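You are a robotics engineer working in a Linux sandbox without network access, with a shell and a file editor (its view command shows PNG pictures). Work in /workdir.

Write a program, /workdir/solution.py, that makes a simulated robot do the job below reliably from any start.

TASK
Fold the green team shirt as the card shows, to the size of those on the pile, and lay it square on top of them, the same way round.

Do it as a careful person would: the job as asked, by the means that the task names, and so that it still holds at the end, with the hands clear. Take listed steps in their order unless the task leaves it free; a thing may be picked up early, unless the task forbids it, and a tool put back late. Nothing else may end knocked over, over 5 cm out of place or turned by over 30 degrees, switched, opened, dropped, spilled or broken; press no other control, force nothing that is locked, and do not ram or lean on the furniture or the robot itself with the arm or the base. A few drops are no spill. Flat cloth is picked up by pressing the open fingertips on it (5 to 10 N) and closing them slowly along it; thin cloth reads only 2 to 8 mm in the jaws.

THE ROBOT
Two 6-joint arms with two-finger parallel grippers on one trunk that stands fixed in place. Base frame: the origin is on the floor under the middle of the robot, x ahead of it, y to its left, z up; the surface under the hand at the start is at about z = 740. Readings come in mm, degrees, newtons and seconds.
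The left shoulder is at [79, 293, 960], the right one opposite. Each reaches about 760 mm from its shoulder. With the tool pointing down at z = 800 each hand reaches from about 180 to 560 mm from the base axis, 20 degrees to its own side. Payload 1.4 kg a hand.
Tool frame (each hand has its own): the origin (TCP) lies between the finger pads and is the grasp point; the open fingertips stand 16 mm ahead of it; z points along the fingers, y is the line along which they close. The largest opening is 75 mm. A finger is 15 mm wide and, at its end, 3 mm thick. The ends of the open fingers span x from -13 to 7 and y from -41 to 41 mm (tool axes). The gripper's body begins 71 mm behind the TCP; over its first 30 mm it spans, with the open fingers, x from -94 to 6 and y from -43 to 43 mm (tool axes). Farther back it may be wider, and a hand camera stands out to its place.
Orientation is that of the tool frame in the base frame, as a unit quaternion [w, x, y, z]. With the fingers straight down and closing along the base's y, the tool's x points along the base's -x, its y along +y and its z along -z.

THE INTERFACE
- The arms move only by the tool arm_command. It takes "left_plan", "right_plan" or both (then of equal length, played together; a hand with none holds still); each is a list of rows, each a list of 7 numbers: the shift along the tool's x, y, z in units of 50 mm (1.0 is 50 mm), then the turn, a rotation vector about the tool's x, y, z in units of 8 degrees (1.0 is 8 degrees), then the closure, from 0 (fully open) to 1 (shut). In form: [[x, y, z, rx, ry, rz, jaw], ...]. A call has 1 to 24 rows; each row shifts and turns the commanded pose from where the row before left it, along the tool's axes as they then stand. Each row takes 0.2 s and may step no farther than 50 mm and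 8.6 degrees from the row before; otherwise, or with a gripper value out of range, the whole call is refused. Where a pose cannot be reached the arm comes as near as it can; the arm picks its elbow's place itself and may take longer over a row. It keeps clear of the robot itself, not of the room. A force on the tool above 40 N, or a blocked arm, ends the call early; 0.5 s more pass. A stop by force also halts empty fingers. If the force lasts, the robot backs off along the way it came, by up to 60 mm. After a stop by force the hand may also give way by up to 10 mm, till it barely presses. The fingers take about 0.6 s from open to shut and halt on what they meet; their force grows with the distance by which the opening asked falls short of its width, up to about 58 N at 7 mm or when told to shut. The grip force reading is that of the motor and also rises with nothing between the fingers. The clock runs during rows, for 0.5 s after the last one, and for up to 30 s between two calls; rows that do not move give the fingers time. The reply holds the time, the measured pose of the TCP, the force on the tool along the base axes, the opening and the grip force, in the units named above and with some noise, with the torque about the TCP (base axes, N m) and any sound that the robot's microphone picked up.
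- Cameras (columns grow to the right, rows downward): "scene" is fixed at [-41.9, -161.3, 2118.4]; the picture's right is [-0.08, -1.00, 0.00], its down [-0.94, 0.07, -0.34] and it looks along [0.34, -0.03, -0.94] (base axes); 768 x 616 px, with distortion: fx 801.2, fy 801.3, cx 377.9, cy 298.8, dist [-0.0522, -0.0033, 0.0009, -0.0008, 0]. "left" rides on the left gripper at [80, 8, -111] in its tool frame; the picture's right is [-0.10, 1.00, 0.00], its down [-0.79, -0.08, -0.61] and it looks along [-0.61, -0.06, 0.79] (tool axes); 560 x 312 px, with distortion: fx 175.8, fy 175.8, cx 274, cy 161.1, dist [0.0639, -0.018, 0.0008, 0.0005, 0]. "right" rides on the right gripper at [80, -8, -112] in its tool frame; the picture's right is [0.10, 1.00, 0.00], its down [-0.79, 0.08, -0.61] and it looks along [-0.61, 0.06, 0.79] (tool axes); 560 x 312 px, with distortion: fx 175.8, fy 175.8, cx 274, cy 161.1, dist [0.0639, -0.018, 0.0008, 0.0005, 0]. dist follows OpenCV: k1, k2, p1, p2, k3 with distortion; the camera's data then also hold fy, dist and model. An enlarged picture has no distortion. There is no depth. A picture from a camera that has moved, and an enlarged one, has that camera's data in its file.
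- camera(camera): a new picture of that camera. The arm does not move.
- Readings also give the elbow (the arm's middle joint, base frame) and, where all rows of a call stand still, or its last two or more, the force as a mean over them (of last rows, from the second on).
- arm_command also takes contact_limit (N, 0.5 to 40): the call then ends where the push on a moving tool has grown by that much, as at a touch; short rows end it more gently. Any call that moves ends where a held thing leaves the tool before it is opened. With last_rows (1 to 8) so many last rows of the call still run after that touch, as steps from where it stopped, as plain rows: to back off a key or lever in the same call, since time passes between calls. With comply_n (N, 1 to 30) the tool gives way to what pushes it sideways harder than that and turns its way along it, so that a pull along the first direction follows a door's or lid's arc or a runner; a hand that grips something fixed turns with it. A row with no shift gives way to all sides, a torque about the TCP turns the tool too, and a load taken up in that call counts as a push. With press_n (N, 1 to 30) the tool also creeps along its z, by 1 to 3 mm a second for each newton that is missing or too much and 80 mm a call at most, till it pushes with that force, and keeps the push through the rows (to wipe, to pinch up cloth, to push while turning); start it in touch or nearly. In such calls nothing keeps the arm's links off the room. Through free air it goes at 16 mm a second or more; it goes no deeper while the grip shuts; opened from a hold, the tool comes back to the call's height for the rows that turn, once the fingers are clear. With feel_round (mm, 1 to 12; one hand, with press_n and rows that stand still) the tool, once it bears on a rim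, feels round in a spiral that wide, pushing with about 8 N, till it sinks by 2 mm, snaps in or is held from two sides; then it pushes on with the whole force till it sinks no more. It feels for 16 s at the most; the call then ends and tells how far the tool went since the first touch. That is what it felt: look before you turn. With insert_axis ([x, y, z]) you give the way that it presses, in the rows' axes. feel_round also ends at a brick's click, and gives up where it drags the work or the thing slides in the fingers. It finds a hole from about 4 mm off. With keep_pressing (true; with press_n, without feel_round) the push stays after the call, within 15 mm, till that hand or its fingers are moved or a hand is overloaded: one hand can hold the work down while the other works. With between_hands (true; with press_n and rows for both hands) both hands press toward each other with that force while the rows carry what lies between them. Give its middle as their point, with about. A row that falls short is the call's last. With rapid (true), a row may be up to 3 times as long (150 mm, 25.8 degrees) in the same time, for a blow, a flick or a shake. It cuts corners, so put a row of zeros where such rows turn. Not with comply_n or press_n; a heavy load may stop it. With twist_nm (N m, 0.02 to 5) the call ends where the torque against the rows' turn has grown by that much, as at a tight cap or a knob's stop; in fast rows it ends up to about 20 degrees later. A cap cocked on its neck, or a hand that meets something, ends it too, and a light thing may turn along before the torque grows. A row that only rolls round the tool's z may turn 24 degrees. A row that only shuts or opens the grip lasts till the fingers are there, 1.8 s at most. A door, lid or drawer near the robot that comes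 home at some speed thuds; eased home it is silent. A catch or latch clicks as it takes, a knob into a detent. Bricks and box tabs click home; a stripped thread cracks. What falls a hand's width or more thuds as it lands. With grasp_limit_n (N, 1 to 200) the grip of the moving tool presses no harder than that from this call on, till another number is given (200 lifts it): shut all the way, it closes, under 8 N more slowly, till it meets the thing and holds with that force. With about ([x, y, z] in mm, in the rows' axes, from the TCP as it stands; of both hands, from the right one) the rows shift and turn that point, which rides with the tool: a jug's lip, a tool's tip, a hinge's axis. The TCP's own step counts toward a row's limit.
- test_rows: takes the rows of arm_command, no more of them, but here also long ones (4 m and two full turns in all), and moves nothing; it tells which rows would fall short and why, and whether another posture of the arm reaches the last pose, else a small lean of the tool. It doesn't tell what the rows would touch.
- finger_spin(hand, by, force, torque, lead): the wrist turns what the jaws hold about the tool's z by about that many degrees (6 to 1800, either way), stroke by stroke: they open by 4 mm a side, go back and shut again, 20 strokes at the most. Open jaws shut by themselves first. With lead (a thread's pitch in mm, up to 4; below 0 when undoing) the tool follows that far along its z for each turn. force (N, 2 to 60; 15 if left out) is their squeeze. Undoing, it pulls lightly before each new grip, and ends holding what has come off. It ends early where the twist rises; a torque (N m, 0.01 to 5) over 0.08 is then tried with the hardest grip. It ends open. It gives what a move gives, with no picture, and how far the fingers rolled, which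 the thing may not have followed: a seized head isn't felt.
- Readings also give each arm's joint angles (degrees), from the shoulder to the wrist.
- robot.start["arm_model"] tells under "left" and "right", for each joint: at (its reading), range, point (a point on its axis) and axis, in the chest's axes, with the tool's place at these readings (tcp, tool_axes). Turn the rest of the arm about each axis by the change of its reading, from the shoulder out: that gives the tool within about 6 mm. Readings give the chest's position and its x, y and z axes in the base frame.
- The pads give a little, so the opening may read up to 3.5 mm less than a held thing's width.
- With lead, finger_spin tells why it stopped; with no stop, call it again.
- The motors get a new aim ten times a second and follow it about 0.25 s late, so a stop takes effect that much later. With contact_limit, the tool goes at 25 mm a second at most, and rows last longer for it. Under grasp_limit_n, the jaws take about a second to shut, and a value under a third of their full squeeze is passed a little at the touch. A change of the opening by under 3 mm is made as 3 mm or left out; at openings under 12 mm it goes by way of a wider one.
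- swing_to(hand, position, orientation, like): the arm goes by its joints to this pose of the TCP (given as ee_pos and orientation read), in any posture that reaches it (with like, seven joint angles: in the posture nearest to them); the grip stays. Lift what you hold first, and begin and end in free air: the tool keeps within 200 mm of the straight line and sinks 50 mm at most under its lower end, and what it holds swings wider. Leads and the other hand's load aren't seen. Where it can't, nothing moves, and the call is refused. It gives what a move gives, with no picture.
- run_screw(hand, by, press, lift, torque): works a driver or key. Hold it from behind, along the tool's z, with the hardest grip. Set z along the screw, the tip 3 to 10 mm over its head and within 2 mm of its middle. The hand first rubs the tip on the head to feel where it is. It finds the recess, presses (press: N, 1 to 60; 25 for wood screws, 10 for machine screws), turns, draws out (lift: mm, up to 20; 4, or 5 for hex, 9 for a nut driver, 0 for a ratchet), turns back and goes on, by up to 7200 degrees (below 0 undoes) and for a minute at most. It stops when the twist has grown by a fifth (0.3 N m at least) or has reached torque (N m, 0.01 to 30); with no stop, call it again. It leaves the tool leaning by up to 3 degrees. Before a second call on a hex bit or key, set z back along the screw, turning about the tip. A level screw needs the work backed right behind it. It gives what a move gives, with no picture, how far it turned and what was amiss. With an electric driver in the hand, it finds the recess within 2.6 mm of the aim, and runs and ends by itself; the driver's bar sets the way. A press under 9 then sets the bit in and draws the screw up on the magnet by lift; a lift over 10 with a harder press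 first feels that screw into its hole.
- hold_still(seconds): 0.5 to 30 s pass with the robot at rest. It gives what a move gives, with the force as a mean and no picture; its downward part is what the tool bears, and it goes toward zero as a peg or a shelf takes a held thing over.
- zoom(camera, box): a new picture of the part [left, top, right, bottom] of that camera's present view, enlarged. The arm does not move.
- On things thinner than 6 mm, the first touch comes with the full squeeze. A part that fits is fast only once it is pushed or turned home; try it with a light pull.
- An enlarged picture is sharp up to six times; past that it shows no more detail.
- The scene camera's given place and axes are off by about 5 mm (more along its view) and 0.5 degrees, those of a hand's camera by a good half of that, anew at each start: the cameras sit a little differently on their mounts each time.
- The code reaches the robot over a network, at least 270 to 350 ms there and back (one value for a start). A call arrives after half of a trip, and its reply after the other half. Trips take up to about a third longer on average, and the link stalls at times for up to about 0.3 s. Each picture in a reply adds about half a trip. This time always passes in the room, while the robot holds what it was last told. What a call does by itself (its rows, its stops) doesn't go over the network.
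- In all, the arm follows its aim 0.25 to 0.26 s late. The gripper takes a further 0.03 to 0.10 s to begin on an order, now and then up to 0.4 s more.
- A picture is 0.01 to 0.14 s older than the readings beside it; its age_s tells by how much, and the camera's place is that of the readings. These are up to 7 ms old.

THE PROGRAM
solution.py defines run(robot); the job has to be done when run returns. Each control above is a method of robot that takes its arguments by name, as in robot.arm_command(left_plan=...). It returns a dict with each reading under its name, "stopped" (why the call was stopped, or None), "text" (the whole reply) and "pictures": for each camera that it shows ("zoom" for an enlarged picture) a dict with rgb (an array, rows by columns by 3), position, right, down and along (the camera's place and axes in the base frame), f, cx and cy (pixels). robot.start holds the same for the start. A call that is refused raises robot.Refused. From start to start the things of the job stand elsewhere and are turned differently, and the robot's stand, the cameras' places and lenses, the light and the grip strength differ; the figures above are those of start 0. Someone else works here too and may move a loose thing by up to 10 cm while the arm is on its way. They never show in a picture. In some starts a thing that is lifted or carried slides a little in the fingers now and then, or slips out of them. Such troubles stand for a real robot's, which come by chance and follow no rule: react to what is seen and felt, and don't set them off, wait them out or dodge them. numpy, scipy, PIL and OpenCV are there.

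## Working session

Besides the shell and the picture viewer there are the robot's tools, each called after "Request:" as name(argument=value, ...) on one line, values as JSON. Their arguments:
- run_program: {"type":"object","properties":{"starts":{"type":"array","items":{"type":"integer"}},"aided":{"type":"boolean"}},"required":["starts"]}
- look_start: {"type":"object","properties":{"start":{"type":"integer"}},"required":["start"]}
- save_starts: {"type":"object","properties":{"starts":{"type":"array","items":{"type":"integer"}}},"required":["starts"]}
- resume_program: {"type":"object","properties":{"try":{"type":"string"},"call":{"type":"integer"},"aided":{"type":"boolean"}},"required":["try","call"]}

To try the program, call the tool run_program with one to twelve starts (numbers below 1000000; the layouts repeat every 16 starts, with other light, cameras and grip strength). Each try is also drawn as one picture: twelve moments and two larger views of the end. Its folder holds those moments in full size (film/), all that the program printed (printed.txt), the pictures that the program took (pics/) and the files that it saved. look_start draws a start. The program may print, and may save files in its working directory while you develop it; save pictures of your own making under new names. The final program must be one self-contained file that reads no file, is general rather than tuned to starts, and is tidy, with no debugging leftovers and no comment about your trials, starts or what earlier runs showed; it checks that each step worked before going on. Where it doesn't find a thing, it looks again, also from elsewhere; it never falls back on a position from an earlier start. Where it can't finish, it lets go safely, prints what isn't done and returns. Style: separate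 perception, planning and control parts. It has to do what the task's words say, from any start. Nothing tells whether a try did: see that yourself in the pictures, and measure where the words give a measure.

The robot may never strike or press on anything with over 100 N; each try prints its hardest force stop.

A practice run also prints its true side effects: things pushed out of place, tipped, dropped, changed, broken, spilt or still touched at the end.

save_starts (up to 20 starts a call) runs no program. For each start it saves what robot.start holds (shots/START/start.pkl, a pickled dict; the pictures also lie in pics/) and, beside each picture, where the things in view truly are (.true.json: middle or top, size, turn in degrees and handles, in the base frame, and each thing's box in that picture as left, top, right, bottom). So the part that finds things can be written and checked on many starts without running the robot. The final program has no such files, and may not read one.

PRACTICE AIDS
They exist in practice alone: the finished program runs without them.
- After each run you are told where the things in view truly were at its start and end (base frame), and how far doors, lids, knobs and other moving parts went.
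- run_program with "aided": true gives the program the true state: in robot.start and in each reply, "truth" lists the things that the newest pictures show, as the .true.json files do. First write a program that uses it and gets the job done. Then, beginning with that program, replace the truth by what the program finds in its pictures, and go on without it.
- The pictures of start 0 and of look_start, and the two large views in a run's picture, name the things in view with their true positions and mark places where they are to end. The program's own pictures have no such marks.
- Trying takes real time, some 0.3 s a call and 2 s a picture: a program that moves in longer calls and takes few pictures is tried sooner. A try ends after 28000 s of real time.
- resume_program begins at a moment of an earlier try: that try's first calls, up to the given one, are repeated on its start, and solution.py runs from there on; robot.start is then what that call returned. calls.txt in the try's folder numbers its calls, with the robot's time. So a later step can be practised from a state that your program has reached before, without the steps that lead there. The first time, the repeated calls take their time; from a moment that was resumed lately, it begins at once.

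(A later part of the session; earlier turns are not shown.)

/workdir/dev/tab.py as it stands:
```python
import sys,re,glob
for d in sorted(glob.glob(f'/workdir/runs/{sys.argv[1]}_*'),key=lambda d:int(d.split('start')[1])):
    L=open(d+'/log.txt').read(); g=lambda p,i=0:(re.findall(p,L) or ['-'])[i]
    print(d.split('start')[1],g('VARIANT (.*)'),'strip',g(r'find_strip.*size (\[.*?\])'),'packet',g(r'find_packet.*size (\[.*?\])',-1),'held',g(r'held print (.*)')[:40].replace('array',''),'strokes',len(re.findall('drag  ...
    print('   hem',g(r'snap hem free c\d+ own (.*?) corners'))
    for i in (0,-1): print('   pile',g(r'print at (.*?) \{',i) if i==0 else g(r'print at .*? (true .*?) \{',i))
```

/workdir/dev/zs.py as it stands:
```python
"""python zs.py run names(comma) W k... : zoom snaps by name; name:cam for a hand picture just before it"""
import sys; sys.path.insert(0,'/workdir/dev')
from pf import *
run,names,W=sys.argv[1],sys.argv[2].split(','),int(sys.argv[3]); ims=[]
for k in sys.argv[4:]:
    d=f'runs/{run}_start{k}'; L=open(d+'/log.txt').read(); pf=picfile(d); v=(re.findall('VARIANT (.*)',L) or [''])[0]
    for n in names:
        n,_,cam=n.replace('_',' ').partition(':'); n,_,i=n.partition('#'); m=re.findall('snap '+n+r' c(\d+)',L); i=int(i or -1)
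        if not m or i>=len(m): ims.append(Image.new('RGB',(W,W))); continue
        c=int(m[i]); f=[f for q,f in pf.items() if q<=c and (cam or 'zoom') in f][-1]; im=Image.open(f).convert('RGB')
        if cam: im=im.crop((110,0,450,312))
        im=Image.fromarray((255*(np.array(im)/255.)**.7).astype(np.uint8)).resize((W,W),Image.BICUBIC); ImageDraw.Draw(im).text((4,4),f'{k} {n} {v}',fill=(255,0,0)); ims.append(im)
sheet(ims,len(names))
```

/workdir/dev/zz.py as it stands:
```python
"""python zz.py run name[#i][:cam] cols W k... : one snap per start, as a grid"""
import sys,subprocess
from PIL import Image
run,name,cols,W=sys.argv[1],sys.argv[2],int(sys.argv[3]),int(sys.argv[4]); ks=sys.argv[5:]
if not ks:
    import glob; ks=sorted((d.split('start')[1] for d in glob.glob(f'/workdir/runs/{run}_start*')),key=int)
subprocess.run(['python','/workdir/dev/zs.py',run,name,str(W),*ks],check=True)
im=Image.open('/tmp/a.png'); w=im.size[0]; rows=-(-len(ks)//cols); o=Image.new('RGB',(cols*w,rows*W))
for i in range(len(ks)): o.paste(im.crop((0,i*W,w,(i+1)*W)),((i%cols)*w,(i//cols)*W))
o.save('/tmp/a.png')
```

Request:
run_program(starts=[320,321,323,324,326,328,330,325,327,329,332,334], aided=true)

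```text
start 320: the program ran to its end; ended at 278 s after 154 calls; force stops 0; side effects: none; picture: runs/024_start320/film.png
truly, at the start (base frame, mm): green team shirt middle [499.0, 65.0, 742.0], its own corners (two of the hem, then the upper outer ends) [[241.0, -119.0, 742.0], [238.0, 246.0, 743.0], [624.0, 341.0, 743.0], [628.0, -208.0, 743.0]], the middle of its top edge [723.0, 67.0, 742.0], 100% lying open; folded team shirt middle [334.0, -324.0, 792.0], turned -103.0 degrees; folded team shirt middle [335.0, -340.0, 771.0], turned -101.0 degrees; folded team shirt middle [342.0, -333.0, 750.0], turned -104.0 degrees
truly, at the end (base frame, mm): green team shirt middle [337.0, -302.0, 813.0], its own corners (two of the hem, then the upper outer ends) [[453.0, -231.0, 806.0], [414.0, -370.0, 807.0], [376.0, -305.0, 819.0], [411.0, -303.0, 808.0]], the middle of its top edge [468.0, -330.0, 799.0], 32% lying open; folded team shirt middle [343.0, -314.0, 792.0], turned -102.0 degrees; folded team shirt middle [345.0, -330.0, 771.0], turned -101.0 degrees; folded team shirt middle [351.0, -324.0, 750.0], turned -103.0 degrees
The shirt lies folded on the pile.

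start 321: the program ran to its end; ended at 264 s after 143 calls; force stops 0; side effects: none; picture: runs/024_start321/film.png
truly, at the start (base frame, mm): green team shirt middle [518.0, 131.0, 742.0], its own corners (two of the hem, then the upper outer ends) [[255.0, -47.0, 742.0], [261.0, 318.0, 743.0], [649.0, 403.0, 743.0], [640.0, -146.0, 743.0]], the middle of its top edge [742.0, 127.0, 742.0], 100% lying open; folded team shirt middle [454.0, -311.0, 792.0], turned -87.0 degrees; folded team shirt middle [461.0, -314.0, 771.0], turned -86.0 degrees; folded team shirt middle [465.0, -310.0, 750.0], turned -88.0 degrees
truly, at the end (base frame, mm): green team shirt middle [429.0, -293.0, 814.0], its own corners (two of the hem, then the upper outer ends) [[532.0, -212.0, 812.0], [534.0, -330.0, 807.0], [487.0, -269.0, 811.0], [475.0, -306.0, 815.0]], the middle of its top edge [561.0, -291.0, 803.0], 30% lying open; folded team shirt middle [441.0, -293.0, 792.0], turned -86.0 degrees; folded team shirt middle [448.0, -295.0, 771.0], turned -85.0 degrees; folded team shirt middle [453.0, -291.0, 750.0], turned -87.0 degrees
The shirt lies folded on the pile.

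start 323: the program ran to its end; ended at 268 s after 151 calls; force stops 0; side effects: none; picture: runs/024_start323/film.png
truly, at the start (base frame, mm): green team shirt middle [498.0, 71.0, 742.0], its own corners (two of the hem, then the upper outer ends) [[249.0, -126.0, 742.0], [228.0, 238.0, 743.0], [609.0, 352.0, 743.0], [641.0, -196.0, 743.0]], the middle of its top edge [722.0, 84.0, 742.0], 100% lying open; folded team shirt middle [461.0, -420.0, 792.0], turned -102.0 degrees; folded team shirt middle [462.0, -435.0, 771.0], turned -101.0 degrees; folded team shirt middle [469.0, -429.0, 750.0], turned -104.0 degrees
truly, at the end (base frame, mm): green team shirt middle [437.0, -393.0, 814.0], its own corners (two of the hem, then the upper outer ends) [[569.0, -334.0, 809.0], [520.0, -458.0, 806.0], [485.0, -404.0, 809.0], [493.0, -367.0, 807.0]], the middle of its top edge [564.0, -413.0, 802.0], 31% lying open; folded team shirt middle [447.0, -383.0, 792.0], turned -101.0 degrees; folded team shirt middle [451.0, -399.0, 771.0], turned -100.0 degrees; folded team shirt middle [458.0, -394.0, 750.0], turned -103.0 degrees
The shirt lies folded on the pile.

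start 324: the program ran to its end; ended at 291 s after 159 calls; force stops 0; side effects: none; picture: runs/024_start324/film.png
truly, at the start (base frame, mm): green team shirt middle [478.0, 63.0, 742.0], its own corners (two of the hem, then the upper outer ends) [[261.0, -169.0, 742.0], [186.0, 188.0, 743.0], [545.0, 358.0, 743.0], [659.0, -180.0, 743.0]], the middle of its top edge [697.0, 109.0, 742.0], 100% lying open; folded team shirt middle [355.0, -439.0, 792.0], turned -119.0 degrees; folded team shirt middle [354.0, -442.0, 771.0], turned -118.0 degrees; folded team shirt middle [362.0, -440.0, 750.0], turned -121.0 degrees
truly, at the end (base frame, mm): green team shirt middle [352.0, -423.0, 814.0], its own corners (two of the hem, then the upper outer ends) [[487.0, -394.0, 810.0], [408.0, -527.0, 808.0], [409.0, -434.0, 813.0], [392.0, -462.0, 816.0]], the middle of its top edge [467.0, -487.0, 799.0], 31% lying open; folded team shirt middle [358.0, -426.0, 792.0], turned -117.0 degrees; folded team shirt middle [358.0, -431.0, 771.0], turned -116.0 degrees; folded team shirt middle [365.0, -426.0, 750.0], turned -118.0 degrees
The shirt lies folded on the pile.

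start 326: the program ran to its end; ended at 309 s after 168 calls; force stops 1, the hardest at 40 N; side effects: none; picture: runs/024_start326/film.png
truly, at the start (base frame, mm): green team shirt middle [483.0, 32.0, 742.0], its own corners (two of the hem, then the upper outer ends) [[206.0, -124.0, 742.0], [243.0, 239.0, 743.0], [637.0, 293.0, 743.0], [582.0, -254.0, 742.0]], the middle of its top edge [706.0, 10.0, 742.0], 100% lying open; folded team shirt middle [406.0, -473.0, 792.0], turned -91.0 degrees; folded team shirt middle [409.0, -480.0, 771.0], turned -90.0 degrees; folded team shirt middle [414.0, -476.0, 750.0], turned -93.0 degrees
truly, at the end (base frame, mm): green team shirt middle [400.0, -443.0, 811.0], its own corners (two of the hem, then the upper outer ends) [[490.0, -316.0, 754.0], [504.0, -499.0, 804.0], [450.0, -433.0, 813.0], [483.0, -444.0, 809.0]], the middle of its top edge [527.0, -461.0, 801.0], 32% lying open; folded team shirt middle [406.0, -448.0, 792.0], turned -91.0 degrees
Letting go: stopped in row 5 (left hand): the force on the tool passed its limit at 40 N (the readings are from after the stop); the commanded pose is now the measured one
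The shirt lies folded on the pile.

start 328: the program ran to its end; ended at 271 s after 150 calls; force stops 0; side effects: none; picture: runs/024_start328/film.png
truly, at the start (base frame, mm): green team shirt middle [540.0, 71.0, 742.0], its own corners (two of the hem, then the upper outer ends) [[291.0, -126.0, 742.0], [271.0, 238.0, 743.0], [651.0, 352.0, 743.0], [682.0, -196.0, 743.0]], the middle of its top edge [764.0, 83.0, 742.0], 100% lying open; folded team shirt middle [434.0, -356.0, 792.0], turned -112.0 degrees; folded team shirt middle [433.0, -365.0, 771.0], turned -111.0 degrees; folded team shirt middle [441.0, -359.0, 750.0], turned -113.0 degrees
truly, at the end (base frame, mm): green team shirt middle [420.0, -340.0, 813.0], its own corners (two of the hem, then the upper outer ends) [[541.0, -302.0, 815.0], [483.0, -459.0, 811.0], [480.0, -341.0, 812.0], [471.0, -363.0, 807.0]], the middle of its top edge [540.0, -396.0, 804.0], 32% lying open; folded team shirt middle [433.0, -345.0, 792.0], turned -110.0 degrees; folded team shirt middle [433.0, -355.0, 771.0], turned -109.0 degrees; folded team shirt middle [440.0, -350.0, 750.0], turned -111.0 degrees
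The shirt lies folded on the pile.

start 330: the program ran to its end; ended at 293 s after 160 calls; force stops 0; side effects: none; picture: runs/024_start330/film.png
truly, at the start (base frame, mm): green team shirt middle [519.0, 63.0, 742.0], its own corners (two of the hem, then the upper outer ends) [[314.0, -179.0, 742.0], [221.0, 173.0, 743.0], [571.0, 361.0, 743.0], [712.0, -170.0, 743.0]], the middle of its top edge [735.0, 121.0, 742.0], 100% lying open; folded team shirt middle [361.0, -353.0, 792.0], turned -88.0 degrees; folded team shirt middle [368.0, -358.0, 771.0], turned -87.0 degrees; folded team shirt middle [370.0, -354.0, 750.0], turned -90.0 degrees
truly, at the end (base frame, mm): green team shirt middle [349.0, -351.0, 814.0], its own corners (two of the hem, then the upper outer ends) [[460.0, -275.0, 809.0], [447.0, -404.0, 808.0], [392.0, -329.0, 812.0], [396.0, -357.0, 808.0]], the middle of its top edge [478.0, -340.0, 803.0], 29% lying open; folded team shirt middle [361.0, -351.0, 792.0], turned -87.0 degrees; folded team shirt middle [367.0, -355.0, 771.0], turned -86.0 degrees; folded team shirt middle [371.0, -351.0, 750.0], turned -89.0 degrees
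The shirt lies folded on the pile.

start 325: the program ran to its end; ended at 279 s after 146 calls; force stops 0; side effects: none; picture: runs/024_start325/film.png
truly, at the start (base frame, mm): green team shirt middle [455.0, 145.0, 742.0], its own corners (two of the hem, then the upper outer ends) [[210.0, -57.0, 742.0], [182.0, 307.0, 743.0], [560.0, 428.0, 743.0], [603.0, -119.0, 743.0]], the middle of its top edge [678.0, 162.0, 742.0], 100% lying open; folded team shirt middle [323.0, -308.0, 792.0], turned -100.0 degrees; folded team shirt middle [324.0, -322.0, 771.0], turned -99.0 degrees; folded team shirt middle [331.0, -318.0, 750.0], turned -102.0 degrees
truly, at the end (base frame, mm): green team shirt middle [336.0, -303.0, 812.0], its own corners (two of the hem, then the upper outer ends) [[468.0, -310.0, 799.0], [459.0, -348.0, 804.0], [340.0, -272.0, 814.0], [330.0, -347.0, 812.0]], the middle of its top edge [436.0, -316.0, 818.0], 27% lying open; folded team shirt middle [328.0, -305.0, 792.0], turned -99.0 degrees; folded team shirt middle [330.0, -318.0, 771.0], turned -98.0 degrees; folded team shirt middle [336.0, -315.0, 750.0], turned -100.0 degrees
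The shirt lies folded on the pile.

start 327: the program ran to its end; ended at 281 s after 153 calls; force stops 0; side effects: none; picture: runs/024_start327/film.png
truly, at the start (base frame, mm): green team shirt middle [459.0, 165.0, 742.0], its own corners (two of the hem, then the upper outer ends) [[170.0, 34.0, 742.0], [237.0, 392.0, 743.0], [634.0, 412.0, 743.0], [533.0, -128.0, 743.0]], the middle of its top edge [679.0, 124.0, 742.0], 100% lying open; folded team shirt middle [320.0, -271.0, 792.0], turned -101.0 degrees; folded team shirt middle [321.0, -286.0, 771.0], turned -100.0 degrees; folded team shirt middle [327.0, -281.0, 750.0], turned -103.0 degrees
truly, at the end (base frame, mm): green team shirt middle [329.0, -275.0, 813.0], its own corners (two of the hem, then the upper outer ends) [[455.0, -282.0, 816.0], [449.0, -329.0, 810.0], [333.0, -277.0, 810.0], [335.0, -309.0, 812.0]], the middle of its top edge [438.0, -299.0, 819.0], 27% lying open; folded team shirt middle [326.0, -269.0, 792.0], turned -101.0 degrees; folded team shirt middle [327.0, -285.0, 771.0], turned -100.0 degrees; folded team shirt middle [334.0, -279.0, 750.0], turned -103.0 degrees
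The shirt lies folded on the pile.

start 329: the program ran to its end; ended at 264 s after 143 calls; force stops 0; side effects: none; picture: runs/024_start329/film.png
truly, at the start (base frame, mm): green team shirt middle [540.0, 155.0, 742.0], its own corners (two of the hem, then the upper outer ends) [[249.0, 27.0, 742.0], [321.0, 385.0, 743.0], [718.0, 399.0, 743.0], [610.0, -139.0, 743.0]], the middle of its top edge [759.0, 111.0, 742.0], 100% lying open; folded team shirt middle [418.0, -345.0, 792.0], turned -89.0 degrees; folded team shirt middle [424.0, -350.0, 771.0], turned -88.0 degrees; folded team shirt middle [426.0, -346.0, 750.0], turned -91.0 degrees
truly, at the end (base frame, mm): green team shirt middle [420.0, -330.0, 813.0], its own corners (two of the hem, then the upper outer ends) [[533.0, -313.0, 824.0], [541.0, -359.0, 815.0], [415.0, -284.0, 816.0], [417.0, -379.0, 815.0]], the middle of its top edge [528.0, -328.0, 821.0], 27% lying open; folded team shirt middle [413.0, -334.0, 792.0], turned -88.0 degrees; folded team shirt middle [420.0, -338.0, 771.0], turned -87.0 degrees; folded team shirt middle [422.0, -334.0, 750.0], turned -90.0 degrees
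The shirt lies folded on the pile.

start 332: the program ran to its end; ended at 276 s after 155 calls; force stops 0; side effects: none; picture: runs/024_start332/film.png
truly, at the start (base frame, mm): green team shirt middle [532.0, 19.0, 742.0], its own corners (two of the hem, then the upper outer ends) [[275.0, -167.0, 742.0], [270.0, 197.0, 743.0], [655.0, 296.0, 743.0], [663.0, -253.0, 743.0]], the middle of its top edge [756.0, 23.0, 742.0], 100% lying open; folded team shirt middle [331.0, -337.0, 792.0], turned -92.0 degrees; folded team shirt middle [333.0, -344.0, 771.0], turned -91.0 degrees; folded team shirt middle [338.0, -340.0, 750.0], turned -93.0 degrees
truly, at the end (base frame, mm): green team shirt middle [352.0, -338.0, 813.0], its own corners (two of the hem, then the upper outer ends) [[469.0, -318.0, 816.0], [460.0, -356.0, 818.0], [354.0, -319.0, 812.0], [366.0, -385.0, 811.0]], the middle of its top edge [466.0, -326.0, 825.0], 26% lying open; folded team shirt middle [337.0, -335.0, 792.0], turned -91.0 degrees; folded team shirt middle [341.0, -342.0, 771.0], turned -89.0 degrees; folded team shirt middle [345.0, -339.0, 750.0], turned -92.0 degrees
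The shirt lies folded on the pile.

start 334: the program ran to its end; ended at 261 s after 141 calls; force stops 0; side effects: none; picture: runs/024_start334/film.png
truly, at the start (base frame, mm): green team shirt middle [530.0, 167.0, 742.0], its own corners (two of the hem, then the upper outer ends) [[302.0, -53.0, 742.0], [245.0, 307.0, 743.0], [613.0, 458.0, 743.0], [698.0, -84.0, 743.0]], the middle of its top edge [751.0, 202.0, 742.0], 100% lying open; folded team shirt middle [439.0, -268.0, 792.0], turned -96.0 degrees; folded team shirt middle [441.0, -279.0, 771.0], turned -95.0 degrees; folded team shirt middle [447.0, -275.0, 750.0], turned -97.0 degrees
truly, at the end (base frame, mm): green team shirt middle [422.0, -262.0, 813.0], its own corners (two of the hem, then the upper outer ends) [[541.0, -246.0, 812.0], [540.0, -291.0, 812.0], [444.0, -218.0, 817.0], [417.0, -299.0, 810.0]], the middle of its top edge [532.0, -272.0, 811.0], 28% lying open; folded team shirt middle [431.0, -262.0, 792.0], turned -94.0 degrees; folded team shirt middle [432.0, -271.0, 771.0], turned -93.0 degrees; folded team shirt middle [439.0, -268.0, 750.0], turned -96.0 degrees
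The shirt lies folded on the pile.
```

```bash
cd /workdir; python dev/zz.py 024 end 4 380 && python dev/tab.py 024 | cut -c1-230 | grep -v "pile true"; grep -H -E "askew|STOP" runs/024*/log.txt | cut -c6-260
```

```text
320 (36, 361, -18, -10, 2) strip [189.8 209.4 191.4] packet [236.2 204.6] held - strokes 2
   hem [[103,-17,4],[118,32,4],[25,-28,11],[32,12,19],[130,-1,2]] top 46
   pile [10.2  6.5] 2.2 true [[-107,-97,28],[115,-99,5],[101,136,-9],[-119,106,18],[126,15,-6]] top 36 [[92,104,3],[80,-35,5],[36,19,23],[65,27,9],[126,15,-6]] top 36
321 (32, 361, -10, -10, 1) strip [177.  209.1 197.6] packet [232.4 211.4] held - strokes 2
   hem [[103,-15,4],[111,28,4],[5,-44,10],[27,25,12],[118,0,2]] top 50
   pile [-3.  -3.7] -0.4 true [[-122,103,27],[-112,-95,28],[104,-112,1],[100,117,13],[116,4,2]] top 36 [[94,80,11],[88,-36,5],[45,26,14],[32,-12,15],[116,4,2]] top 36
323 (36, 361, -10, -10, 2) strip [175.1 201.  212.7] packet [227.8 220. ] held - strokes 2
   hem [[116,-12,4],[111,27,4],[0,1,17],[16,29,21],[109,-3,2]] top 41
   pile [-9.7  0.4] 1.9 true [[-113,-109,30],[91,-122,-8],[92,118,4],[-118,98,14],[113,9,2]] top 34 [[109,74,7],[82,-48,7],[37,-4,9],[42,28,12],[113,9,2]] top 34
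324 (40, 361, -18, -10, 1) strip [192.9 208.6 190.5] packet [233.5 211.3] held - strokes 2
   hem [[122,-34,6],[127,48,7],[33,-34,11],[33,39,11],[130,3,2]] top 48
   pile [ 7.6 -5.7] -0.1 true [[-111,-96,25],[109,-112,-3],[100,125,7],[-119,98,21],[123,2,-2]] top 36 [[99,90,8],[90,-63,7],[47,19,11],[46,-13,19],[123,2,-2]] top 36
325 ('B', 3, 0, 58, 14, 16) strip [180.2 208.2 202.4] packet [230.7 208.6] held - strokes 2
   hem [[118,-16,4],[118,36,5],[4,-17,16],[14,50,15],[115,-1,2]] top 40
   pile [-12.2   5.6] 4.4 true [[-93,-100,15],[132,-87,4],[137,80,-9],[-96,107,15],[107,6,19]] top 35 [[138,18,1],[136,-20,1],[6,35,12],[9,-41,10],[107,6,19]] top 35
326 (36, 372, -18, -10, 2) strip [182.4 192.1 213.8] packet [230.1 208.9] held - strokes 2
   hem [[121,-35,5],[130,26,5],[43,-36,11],[50,29,10],[123,-4,2]] top 48
   pile [ 1.6 -3. ] -0.8 true [[-110,-99,23],[101,-112,3],[99,136,-2],[-121,94,14],[121,1,0]] top 37 [[81,131,-48],[98,-39,2],[45,21,11],[77,6,8],[121,1,0]] top 37
327 ('B', 6, 0, 58, 14, 16) strip [182.5 208.1 207.4] packet [229.2 212.5] held - strokes 2
   hem [[114,-18,4],[122,36,5],[27,7,24],[17,24,28],[124,3,2]] top 52
   pile [ -4.  -20.1] -3.1 true [[-99,-103,19],[128,-93,7],[130,82,11],[-94,98,20],[117,-7,17]] top 38 [[129,12,15],[131,-35,9],[7,-5,8],[14,-36,9],[117,-7,17]] top 38
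328 (36, 361, -22, -18, 1) strip [178.6 218.5 195.9] packet [233.6 216.7] held - strokes 2
   hem [[104,-18,5],[119,51,6],[24,-35,8],[20,35,15],[122,7,2]] top 42
   pile [-1.4 -7.2] -2.5 true [[-123,-97,12],[97,-119,4],[102,117,6],[-121,109,19],[118,-7,2]] top 34 [[86,78,13],[87,-87,8],[43,21,14],[41,-1,5],[118,-7,2]] top 34
329 ('B', 9, 0, 58, 14, 16) strip [180.8 212.5 187.9] packet [237.9 206.7] held - strokes 2
   hem [[105,-24,4],[122,29,5],[3,-54,12],[13,49,9],[120,-1,2]] top 48
   pile [0.8 1.1] -2.9 true [[-91,-102,23],[126,-94,-3],[143,84,-6],[-87,114,7],[114,6,20]] top 39 [[121,18,23],[128,-26,13],[4,52,14],[3,-43,14],[114,6,20]] top 39
330 (32, 352, -22, -14, 2) strip [194.1 209.8 192.5] packet [233.7 206.4] held - strokes 2
   hem [[128,-38,5],[126,22,4],[30,-37,18],[17,18,23],[131,-7,2]] top 42
   pile [-1.6 -1.3] 0.2 true [[-118,97,22],[-115,-98,24],[111,-98,6],[97,118,3],[118,8,1]] top 34 [[104,73,7],[83,-55,7],[37,23,16],[32,-7,9],[118,8,1]] top 34
332 ('B', 5, 6, 66, 10, 16) strip [177.9 208.2 187.5] packet [233.3 207.1] held - strokes 2
   hem [[106,-19,4],[100,30,5],[3,-4,17],[14,55,16],[118,0,2]] top 42
   pile [8.  4.9] -1.0 true [[-95,-96,24],[115,-97,9],[125,101,6],[-69,107,18],[128,9,24]] top 38 [[131,18,15],[123,-19,18],[16,18,9],[29,-48,9],[128,9,24]] top 38
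334 ('B', 7, 6, 50, 18, 16) strip [185.7 210.4 190. ] packet [240.5 207.7] held - strokes 2
   hem [[116,-32,4],[109,18,5],[31,-54,9],[34,37,10],[128,-11,2]] top 42
   pile [-19.8  -1.7] 5.8 true [[-105,-110,16],[119,-84,12],[114,100,12],[-123,96,7],[99,-2,9]] top 36 [[109,25,10],[110,-19,11],[10,46,15],[-11,-38,8],[99,-2,9]] top 36
024_start320/log.txt:   askew c131 [-8.4 -4.4] true [[-107,-97,28],[101,-116,-4],[114,110,9],[-104,108,10],[125,-4,-3]] top 52[[95,81,7],[81,-49,12],[27,25,19],[46,0,10],[125,-4,-3]] top 52
024_start320/log.txt:   askew c136 [-7.4  1.1] true [[-99,-97,29],[115,-99,6],[101,136,-9],[-110,105,11],[126,14,-6]] top 52[[92,104,4],[80,-35,6],[36,19,23],[65,26,10],[126,14,-6]] top 52
024_start321/log.txt:   askew c125 [0. 0.] true [[-102,106,26],[-100,-97,37],[103,-112,0],[100,117,14],[116,4,2]] top 52[[93,79,11],[87,-36,5],[45,26,15],[32,-12,16],[116,4,2]] top 52
024_start323/log.txt:   askew c126 [ 4.9 -0.5] true [[-108,-95,39],[91,-114,6],[90,117,-3],[-95,113,27],[108,11,3]] top 56[[107,57,7],[76,-43,8],[22,10,12],[22,-13,10],[108,11,3]] top 56
024_start323/log.txt:   askew c131 [6.3 1.1] true [[-101,-103,41],[91,-122,-7],[105,103,11],[-95,106,28],[113,10,2]] top 56[[109,74,7],[82,-48,7],[36,-5,10],[41,28,12],[113,10,2]] top 56
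024_start324/log.txt:   askew c140 [-9.4  3.3] true [[-105,-97,32],[108,-113,-3],[99,124,8],[-96,104,16],[123,2,-2]] top 51[[100,89,8],[90,-63,7],[47,19,11],[46,-13,19],[123,2,-2]] top 51
024_start326/log.txt:   STOP stopped in row 5 (left hand): the force on the tool passed its limit at 40 N (the readings are from after the stop); the commanded pose is now the measured one []
024_start326/log.txt:   askew c144 [-0.6 -2.9] true [[-106,-99,34],[98,-115,2],[107,126,-4],[-94,107,5],[121,-8,3]] top 48[[100,119,-16],[99,-44,6],[44,26,12],[73,-10,14],[121,-8,3]] top 48
024_start326/log.txt:   askew c149 [0. 0.] true [[-99,-104,33],[101,-112,3],[99,136,-1],[-102,104,8],[120,1,0]] top 48[[81,131,-48],[98,-39,2],[45,21,12],[76,6,8],[120,1,0]] top 48
024_start328/log.txt:   askew c132 [-9.6 -0.8] true [[-106,-102,29],[96,-119,4],[101,118,6],[-108,105,28],[117,-7,1]] top 48[[86,78,13],[87,-87,9],[43,21,15],[41,-1,5],[117,-7,1]] top 48
024_start330/log.txt:   askew c138 [0. 0.] true [[-101,98,15],[-105,-100,35],[112,-100,10],[94,116,4],[117,6,2]] top 52[[101,58,8],[80,-49,8],[35,23,15],[28,-10,8],[117,6,2]] top 52
024_start330/log.txt:   askew c143 [0. 0.] true [[-99,97,16],[-106,-100,35],[111,-98,7],[96,118,4],[118,8,1]] top 52[[104,73,7],[83,-55,7],[36,23,17],[31,-7,9],[118,8,1]] top 52
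024_start334/log.txt:   STOP None ['left hand out of reach, approached as far as the arm can: row 6 (row 6: the arm would meet the other arm; short by 12.0 mm and 2.0 degrees)']
```

View /tmp/a.png

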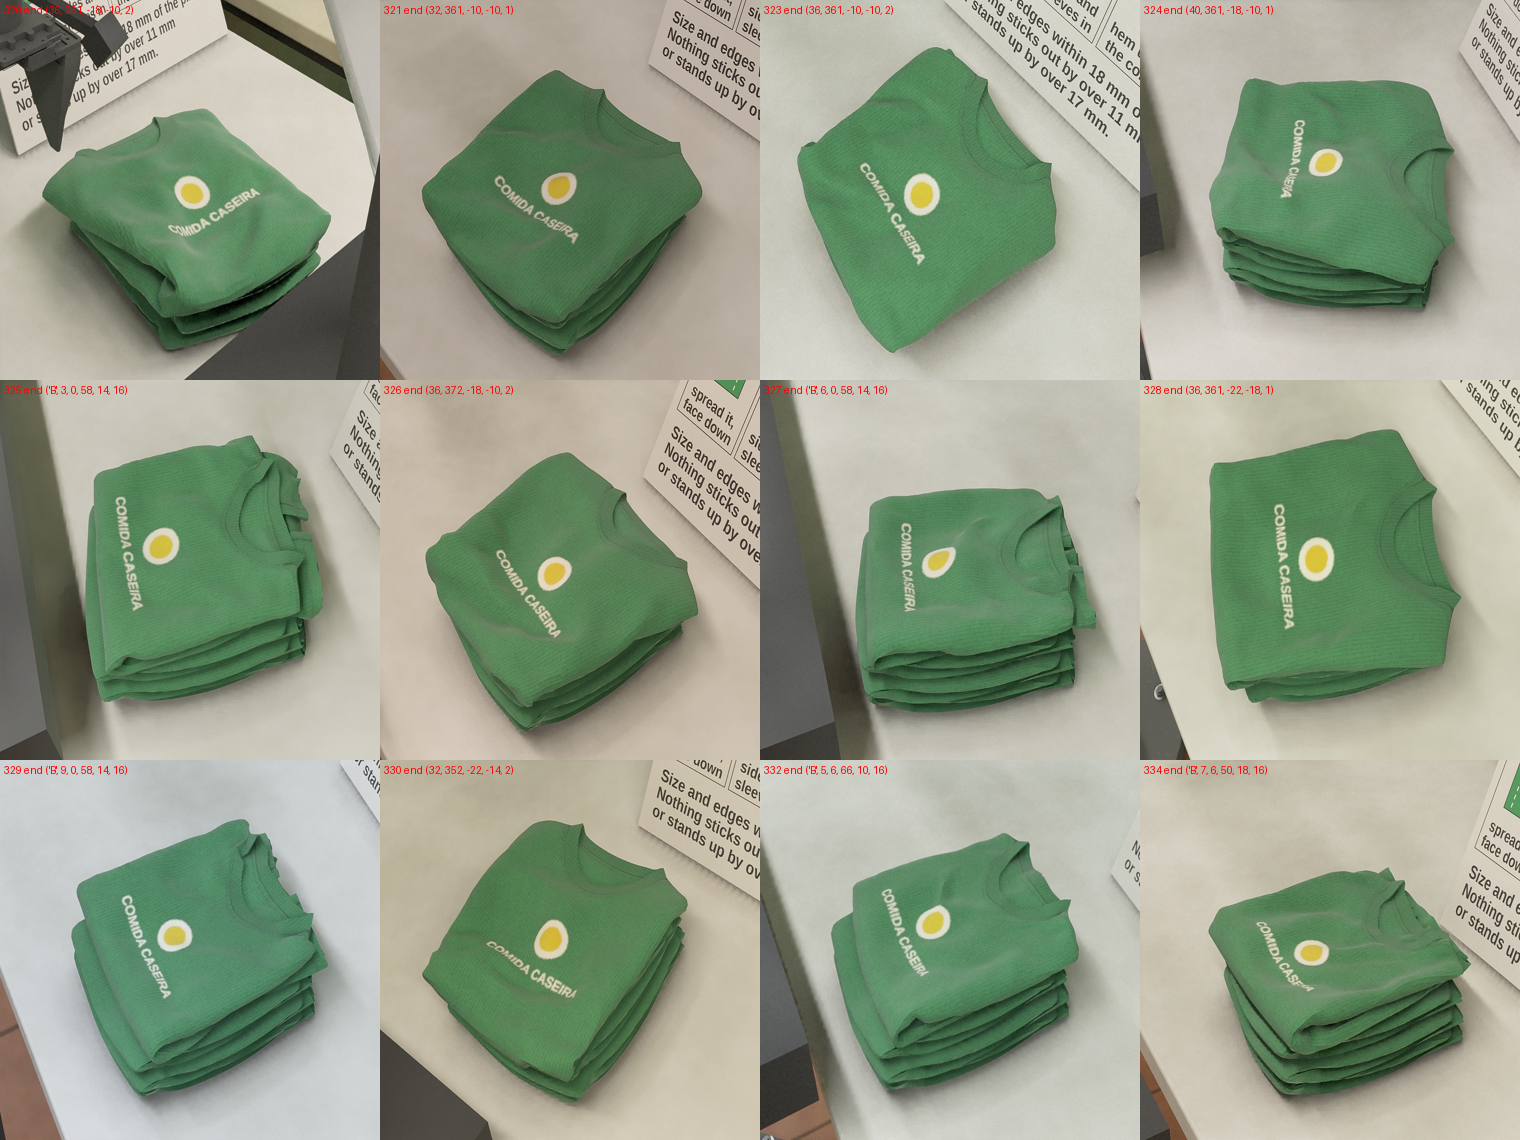

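```bash
cd /workdir && RES=0.85 python dev/laid.py 024 0 4 325 327 329 332 334 321 324 328; for k in 325 327 329 332 334; do echo == $k; grep -A14 "find_packet" runs/024_start$k/log.txt | tail -16 | grep -E "find_packet|true own|op=|peeled|cover" | cut -c1-190; done | head -70
```

```text
== 325
find_packet c117-121 cpu 0.1 -> x 420, y 106, turned -168.8 size [230.7 208.6] doubt 1.6
    true own [[117,-31,4],[114,19,5],[1,-34,11],[10,35,14],[113,-15,2]] top 39 corners [[99,-107,12],[104,89,2],[-115,93,14],[-112,-109,8],[113,-15,2]] top 39
  c123 t=229.4 rt=1173 left n=10 room=21 at=[321. 166. 792.] [-78.  19.   3.] err=[1.5 0.5 3.5] F=[-1.1, 0.5, 3.0] op=57.1
  c123 t=229.4 rt=1173 right n=10 room=15 at=[350.  13. 793.] [101.  19.  -3.] err=[0.2 0.8 3.9] F=[0.8, 0.1, 1.0] op=58.0
  c124 t=233.1 rt=1225 left n=14 room=31 at=[304. 157. 759.] [-79.  20.   5.] err=[23.7 -8.9  8.1] F=[2.6, 0.0, 4.7] op=6.4
  c124 t=233.1 rt=1225 right n=14 room=41 at=[339.  16. 765.] [101.  20.  -7.] err=[28.4 22.7 22.2] F=[2.3, 1.3, 6.2] op=8.1
  c127 t=236.7 rt=1298 left n=7 room=32 at=[380. 179. 842.] [-79.  20.   4.] err=[ 2.3 -4.4 -0.5] F=[-6.1, 0.7, -0.8] op=6.4
  c127 t=236.7 rt=1298 right n=7 room=30 at=[408.  24. 846.] [102.  20.  -4.] err=[-2.1  5.4  3.4] F=[-5.4, -3.3, -1.7] op=7.8
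  peeled c129 [[58,42,89],[58,-34,101],[98,38,20],[102,-32,35],[69,19,91]] top 132
   cover 0.04
   cover 0.01
  c131 t=249.4 rt=1549 left n=48 room=8 at=[ 473. -124.  881.] [-101.   19.   24.] err=[ 2.3 -2.5 -1.4] F=[1.3, 0.0, -2.8] op=30.2
== 327
find_packet c124-128 cpu 0.1 -> x 427, y 119, turned 160.8 size [229.2 212.5] doubt 1.5
    true own [[96,-17,4],[105,37,5],[8,6,19],[0,25,27],[108,4,2]] top 47 corners [[93,105,9],[-111,89,15],[-122,-99,14],[99,-102,4],[108,4,2]] top 47
  c130 t=233.6 rt=1194 left n=11 room=17 at=[371. 223. 793.] [-109.   19.    6.] err=[0.4 0.2 2.3] F=[-2.6, -0.3, 1.5] op=57.4
  c130 t=233.6 rt=1194 right n=11 room=14 at=[319.  72. 793.] [70. 19. -6.] err=[0.7 0.2 3.1] F=[1.2, 0.0, 3.3] op=57.4
  c131 t=237.3 rt=1246 left n=14 room=17 at=[356. 229. 760.] [-110.   19.    9.] err=[28.7 -7.8 11.2] F=[3.1, -1.7, 4.7] op=8.0
  c131 t=237.3 rt=1246 right n=14 room=38 at=[307.  84. 765.] [70. 20. -8.] err=[27.5 18.1 26.1] F=[2.7, 0.3, 8.3] op=7.2
  c134 t=240.5 rt=1320 left n=7 room=16 at=[428. 208. 842.] [-110.   20.    6.] err=[-2.3 -0.3 -0.3] F=[-5.4, 0.3, -1.2] op=8.0
  c134 t=240.5 rt=1321 right n=7 room=33 at=[376.  54. 842.] [70. 20. -6.] err=[ 2.1  7.6 -0.3] F=[-2.2, -0.5, -1.3] op=6.8
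  peeled c136 [[71,24,88],[72,-47,96],[107,-6,45],[118,-28,44],[76,-1,82]] top 121
   cover 0.02
   cover 0.01
  c138 t=253.0 rt=1560 left n=48 room=8 at=[ 471. -124.  881.] [-103.   19.   24.] err=[ 0.7 -0.4 -1.9] F=[4.8, -5.3, 0.8] op=30.0
== 329
find_packet c112-116 cpu 0.1 -> x 433, y 113, turned 155.7 size [237.9 206.7] doubt 1.6
    true own [[100,-21,4],[117,32,4],[0,-51,11],[9,50,9],[116,3,2]] top 47 corners [[106,97,7],[-110,100,8],[-115,-105,18],[106,-100,10],[116,3,2]] top 47
  c118 t=215.4 rt=1187 left n=12 room=15 at=[380. 221. 795.] [-114.   19.    9.] err=[-0.1 -1.3  2.9] F=[-0.4, -0.5, 2.6] op=57.0
  c118 t=215.4 rt=1187 right n=12 room=14 at=[318.  84. 795.] [66. 19. -9.] err=[1.9 2.4 3.3] F=[-0.3, -2.9, 2.4] op=56.8
  c119 t=219.1 rt=1242 left n=14 room=13 at=[372. 226. 763.] [-115.   19.   13.] err=[ 30.  -11.   14.6] F=[1.7, -1.1, 7.2] op=7.1
  c119 t=219.1 rt=1242 right n=14 room=22 at=[304.  92. 765.] [ 65.  20. -11.] err=[25.9 15.5 27.7] F=[1.6, -1.3, 7.7] op=6.6
  c122 t=222.4 rt=1361 left n=7 room=13 at=[434. 199. 844.] [-114.   20.    9.] err=[-4.5 -2.8  1.6] F=[-4.8, 0.9, 0.0] op=6.9
  c122 t=222.4 rt=1361 right n=7 room=29 at=[369.  57. 843.] [66. 20. -9.] err=[-0.4  5.7  0.5] F=[-4.8, -6.9, -0.8] op=6.4
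  peeled c124 [[71,29,91],[62,-48,89],[95,53,16],[92,-51,22],[70,-1,85]] top 124
   cover 0.01
   cover 0.01
  c126 t=235.0 rt=1661 left n=48 room=8 at=[461. -93. 880.] [-90.  19.  20.] err=[ 3.1 -1.2 -3.7] F=[-6.1, 7.4, -2.5] op=30.1
== 332
find_packet c125-129 cpu 0.1 -> x 439, y 109, turned 167.9 size [233.3 207.1] doubt 1.6
    true own [[111,-27,4],[103,20,5],[7,-15,14],[18,46,16],[122,-12,2]] top 43 corners [[108,103,7],[-106,98,12],[-106,-103,25],[106,-112,11],[122,-12,2]] top 43
  c131 t=226.7 rt=1205 left n=10 room=15 at=[380. 202. 792.] [-102.   19.    5.] err=[2.4 1.3 1.4] F=[0.8, -0.8, 4.3] op=67.0
  c131 t=226.7 rt=1205 right n=10 room=16 at=[344.  51. 793.] [78. 19. -5.] err=[-1.   0.9  3. ] F=[-0.3, -0.1, 1.2] op=67.0
  c132 t=230.4 rt=1255 left n=14 room=34 at=[365. 205. 762.] [-103.   19.    9.] err=[27.6 -5.8 12.5] F=[0.0, -0.4, 6.9] op=8.3
  c132 t=230.4 rt=1255 right n=14 room=40 at=[327.  58. 762.] [78. 20. -8.] err=[24.5 16.4 22.5] F=[5.2, 1.2, 6.2] op=7.8
  c135 t=233.7 rt=1332 left n=7 room=33 at=[430. 195. 843.] [-102.   19.    5.] err=[ 0.6 -1.5  0.6] F=[-4.6, 0.0, -0.4] op=8.1
  c135 t=233.7 rt=1332 right n=7 room=33 at=[394.  38. 848.] [78. 20. -5.] err=[0.1 4.1 5.4] F=[-4.5, -2.0, -0.8] op=7.7
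  peeled c137 [[66,33,89],[64,-23,92],[94,17,32],[93,-47,46],[65,12,78]] top 134
   cover 0.01
   cover 0.01
  c139 t=246.4 rt=1606 left n=48 room=8 at=[ 461. -110.  876.] [-93.  19.  24.] err=[ 0.4 -0.2 -2.5] F=[3.2, -2.4, -0.8] op=29.9
== 334
find_packet c110-114 cpu 0.1 -> x 412, y 108, turned -159.3 size [240.5 207.7] doubt 1.7
    true own [[98,-22,4],[91,28,5],[15,-43,7],[15,48,10],[110,-2,2]] top 40 corners [[103,-86,9],[102,104,4],[-119,107,12],[-125,-96,8],[110,-2,2]] top 40
  c118 t=213.7 rt=1186 left n=12 room=23 at=[300. 146. 792.] [-69.  23.   7.] err=[ 1.7 -3.2  2.1] F=[-2.7, 2.0, 2.8] op=49.9
  c118 t=213.7 rt=1186 right n=12 room=16 at=[355.   5. 793.] [111.  22.  -7.] err=[0.9 2.3 3. ] F=[-3.0, -2.8, 1.4] op=49.8
  c119 t=217.3 rt=1236 left n=14 room=16 at=[286. 137. 761.] [-69.  23.   9.] err=[ 25.7 -14.2  12.3] F=[3.1, 0.7, 4.9] op=6.1
  c119 t=217.3 rt=1236 right n=14 room=47 at=[345.   6. 764.] [110.  23. -10.] err=[31.1 30.6 23.2] F=[1.8, 1.0, 5.8] op=6.9
  c122 t=220.7 rt=1301 left n=7 room=26 at=[353. 171. 843.] [-69.  24.   8.] err=[ 1.5 -5.1  0.8] F=[-6.4, 0.1, -1.0] op=4.6
  c122 t=220.7 rt=1301 right n=7 room=36 at=[410.  23. 845.] [111.  23.  -7.] err=[-1.7  4.7  2.8] F=[-6.1, -3.4, -0.2] op=6.7
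  peeled c124 [[75,27,98],[78,-35,92],[93,42,24],[107,-50,34],[78,3,82]] top 118
   cover 0.04
```

View /tmp/a.png

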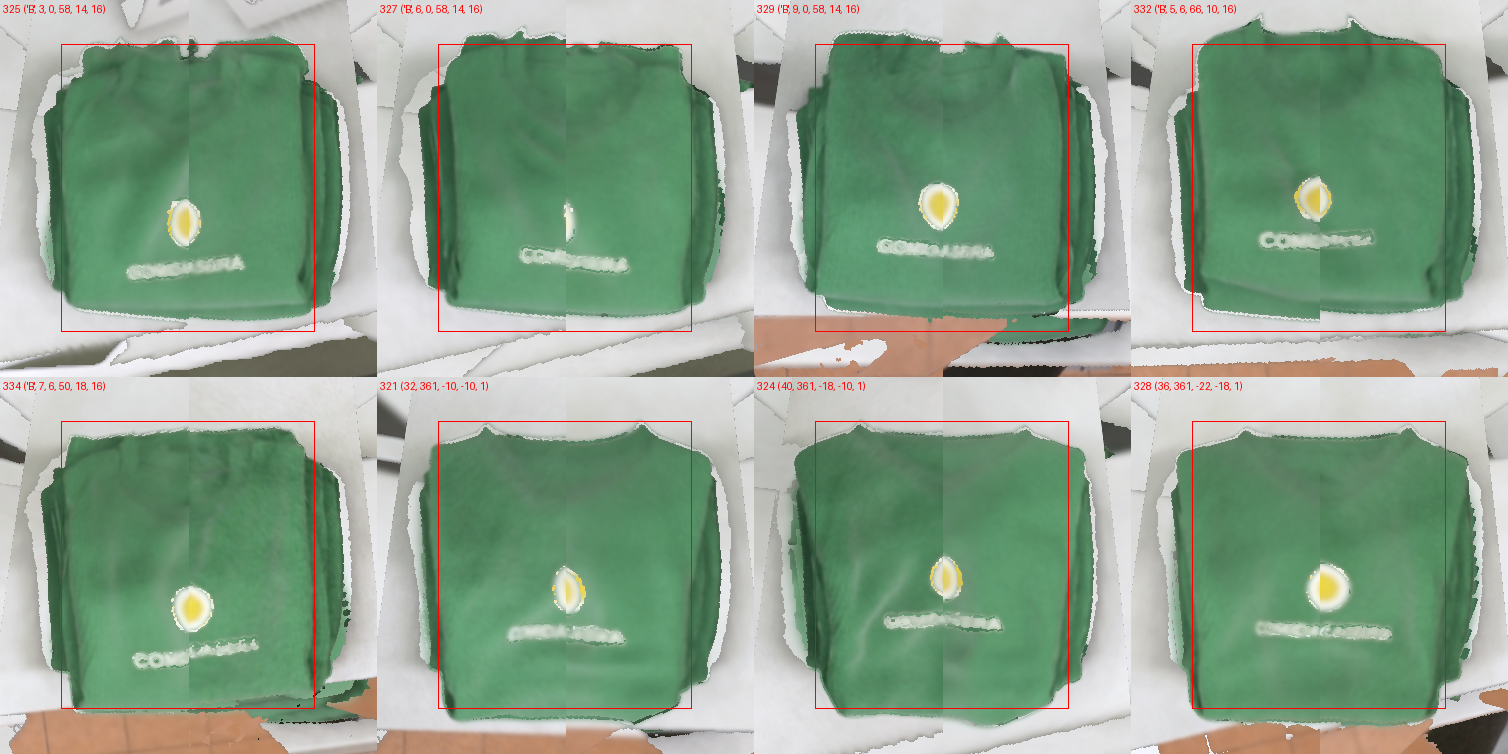

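```bash
cd /workdir && python dev/zz.py 024 end 3 520 325 327 329 332 334 && python - <<'E'
from PIL import Image
import glob
a=Image.open('/tmp/a.png'); 
f=sorted(glob.glob('/workdir/runs/024_start332/pics/*right.png'))
a.paste(Image.open(f[-3]).resize((520,290)),(1040,520)); a.paste(Image.open(f[-1]).resize((413,230)),(1040,810)); a.save('/tmp/a.png')
E
```

```text
(no output)
```

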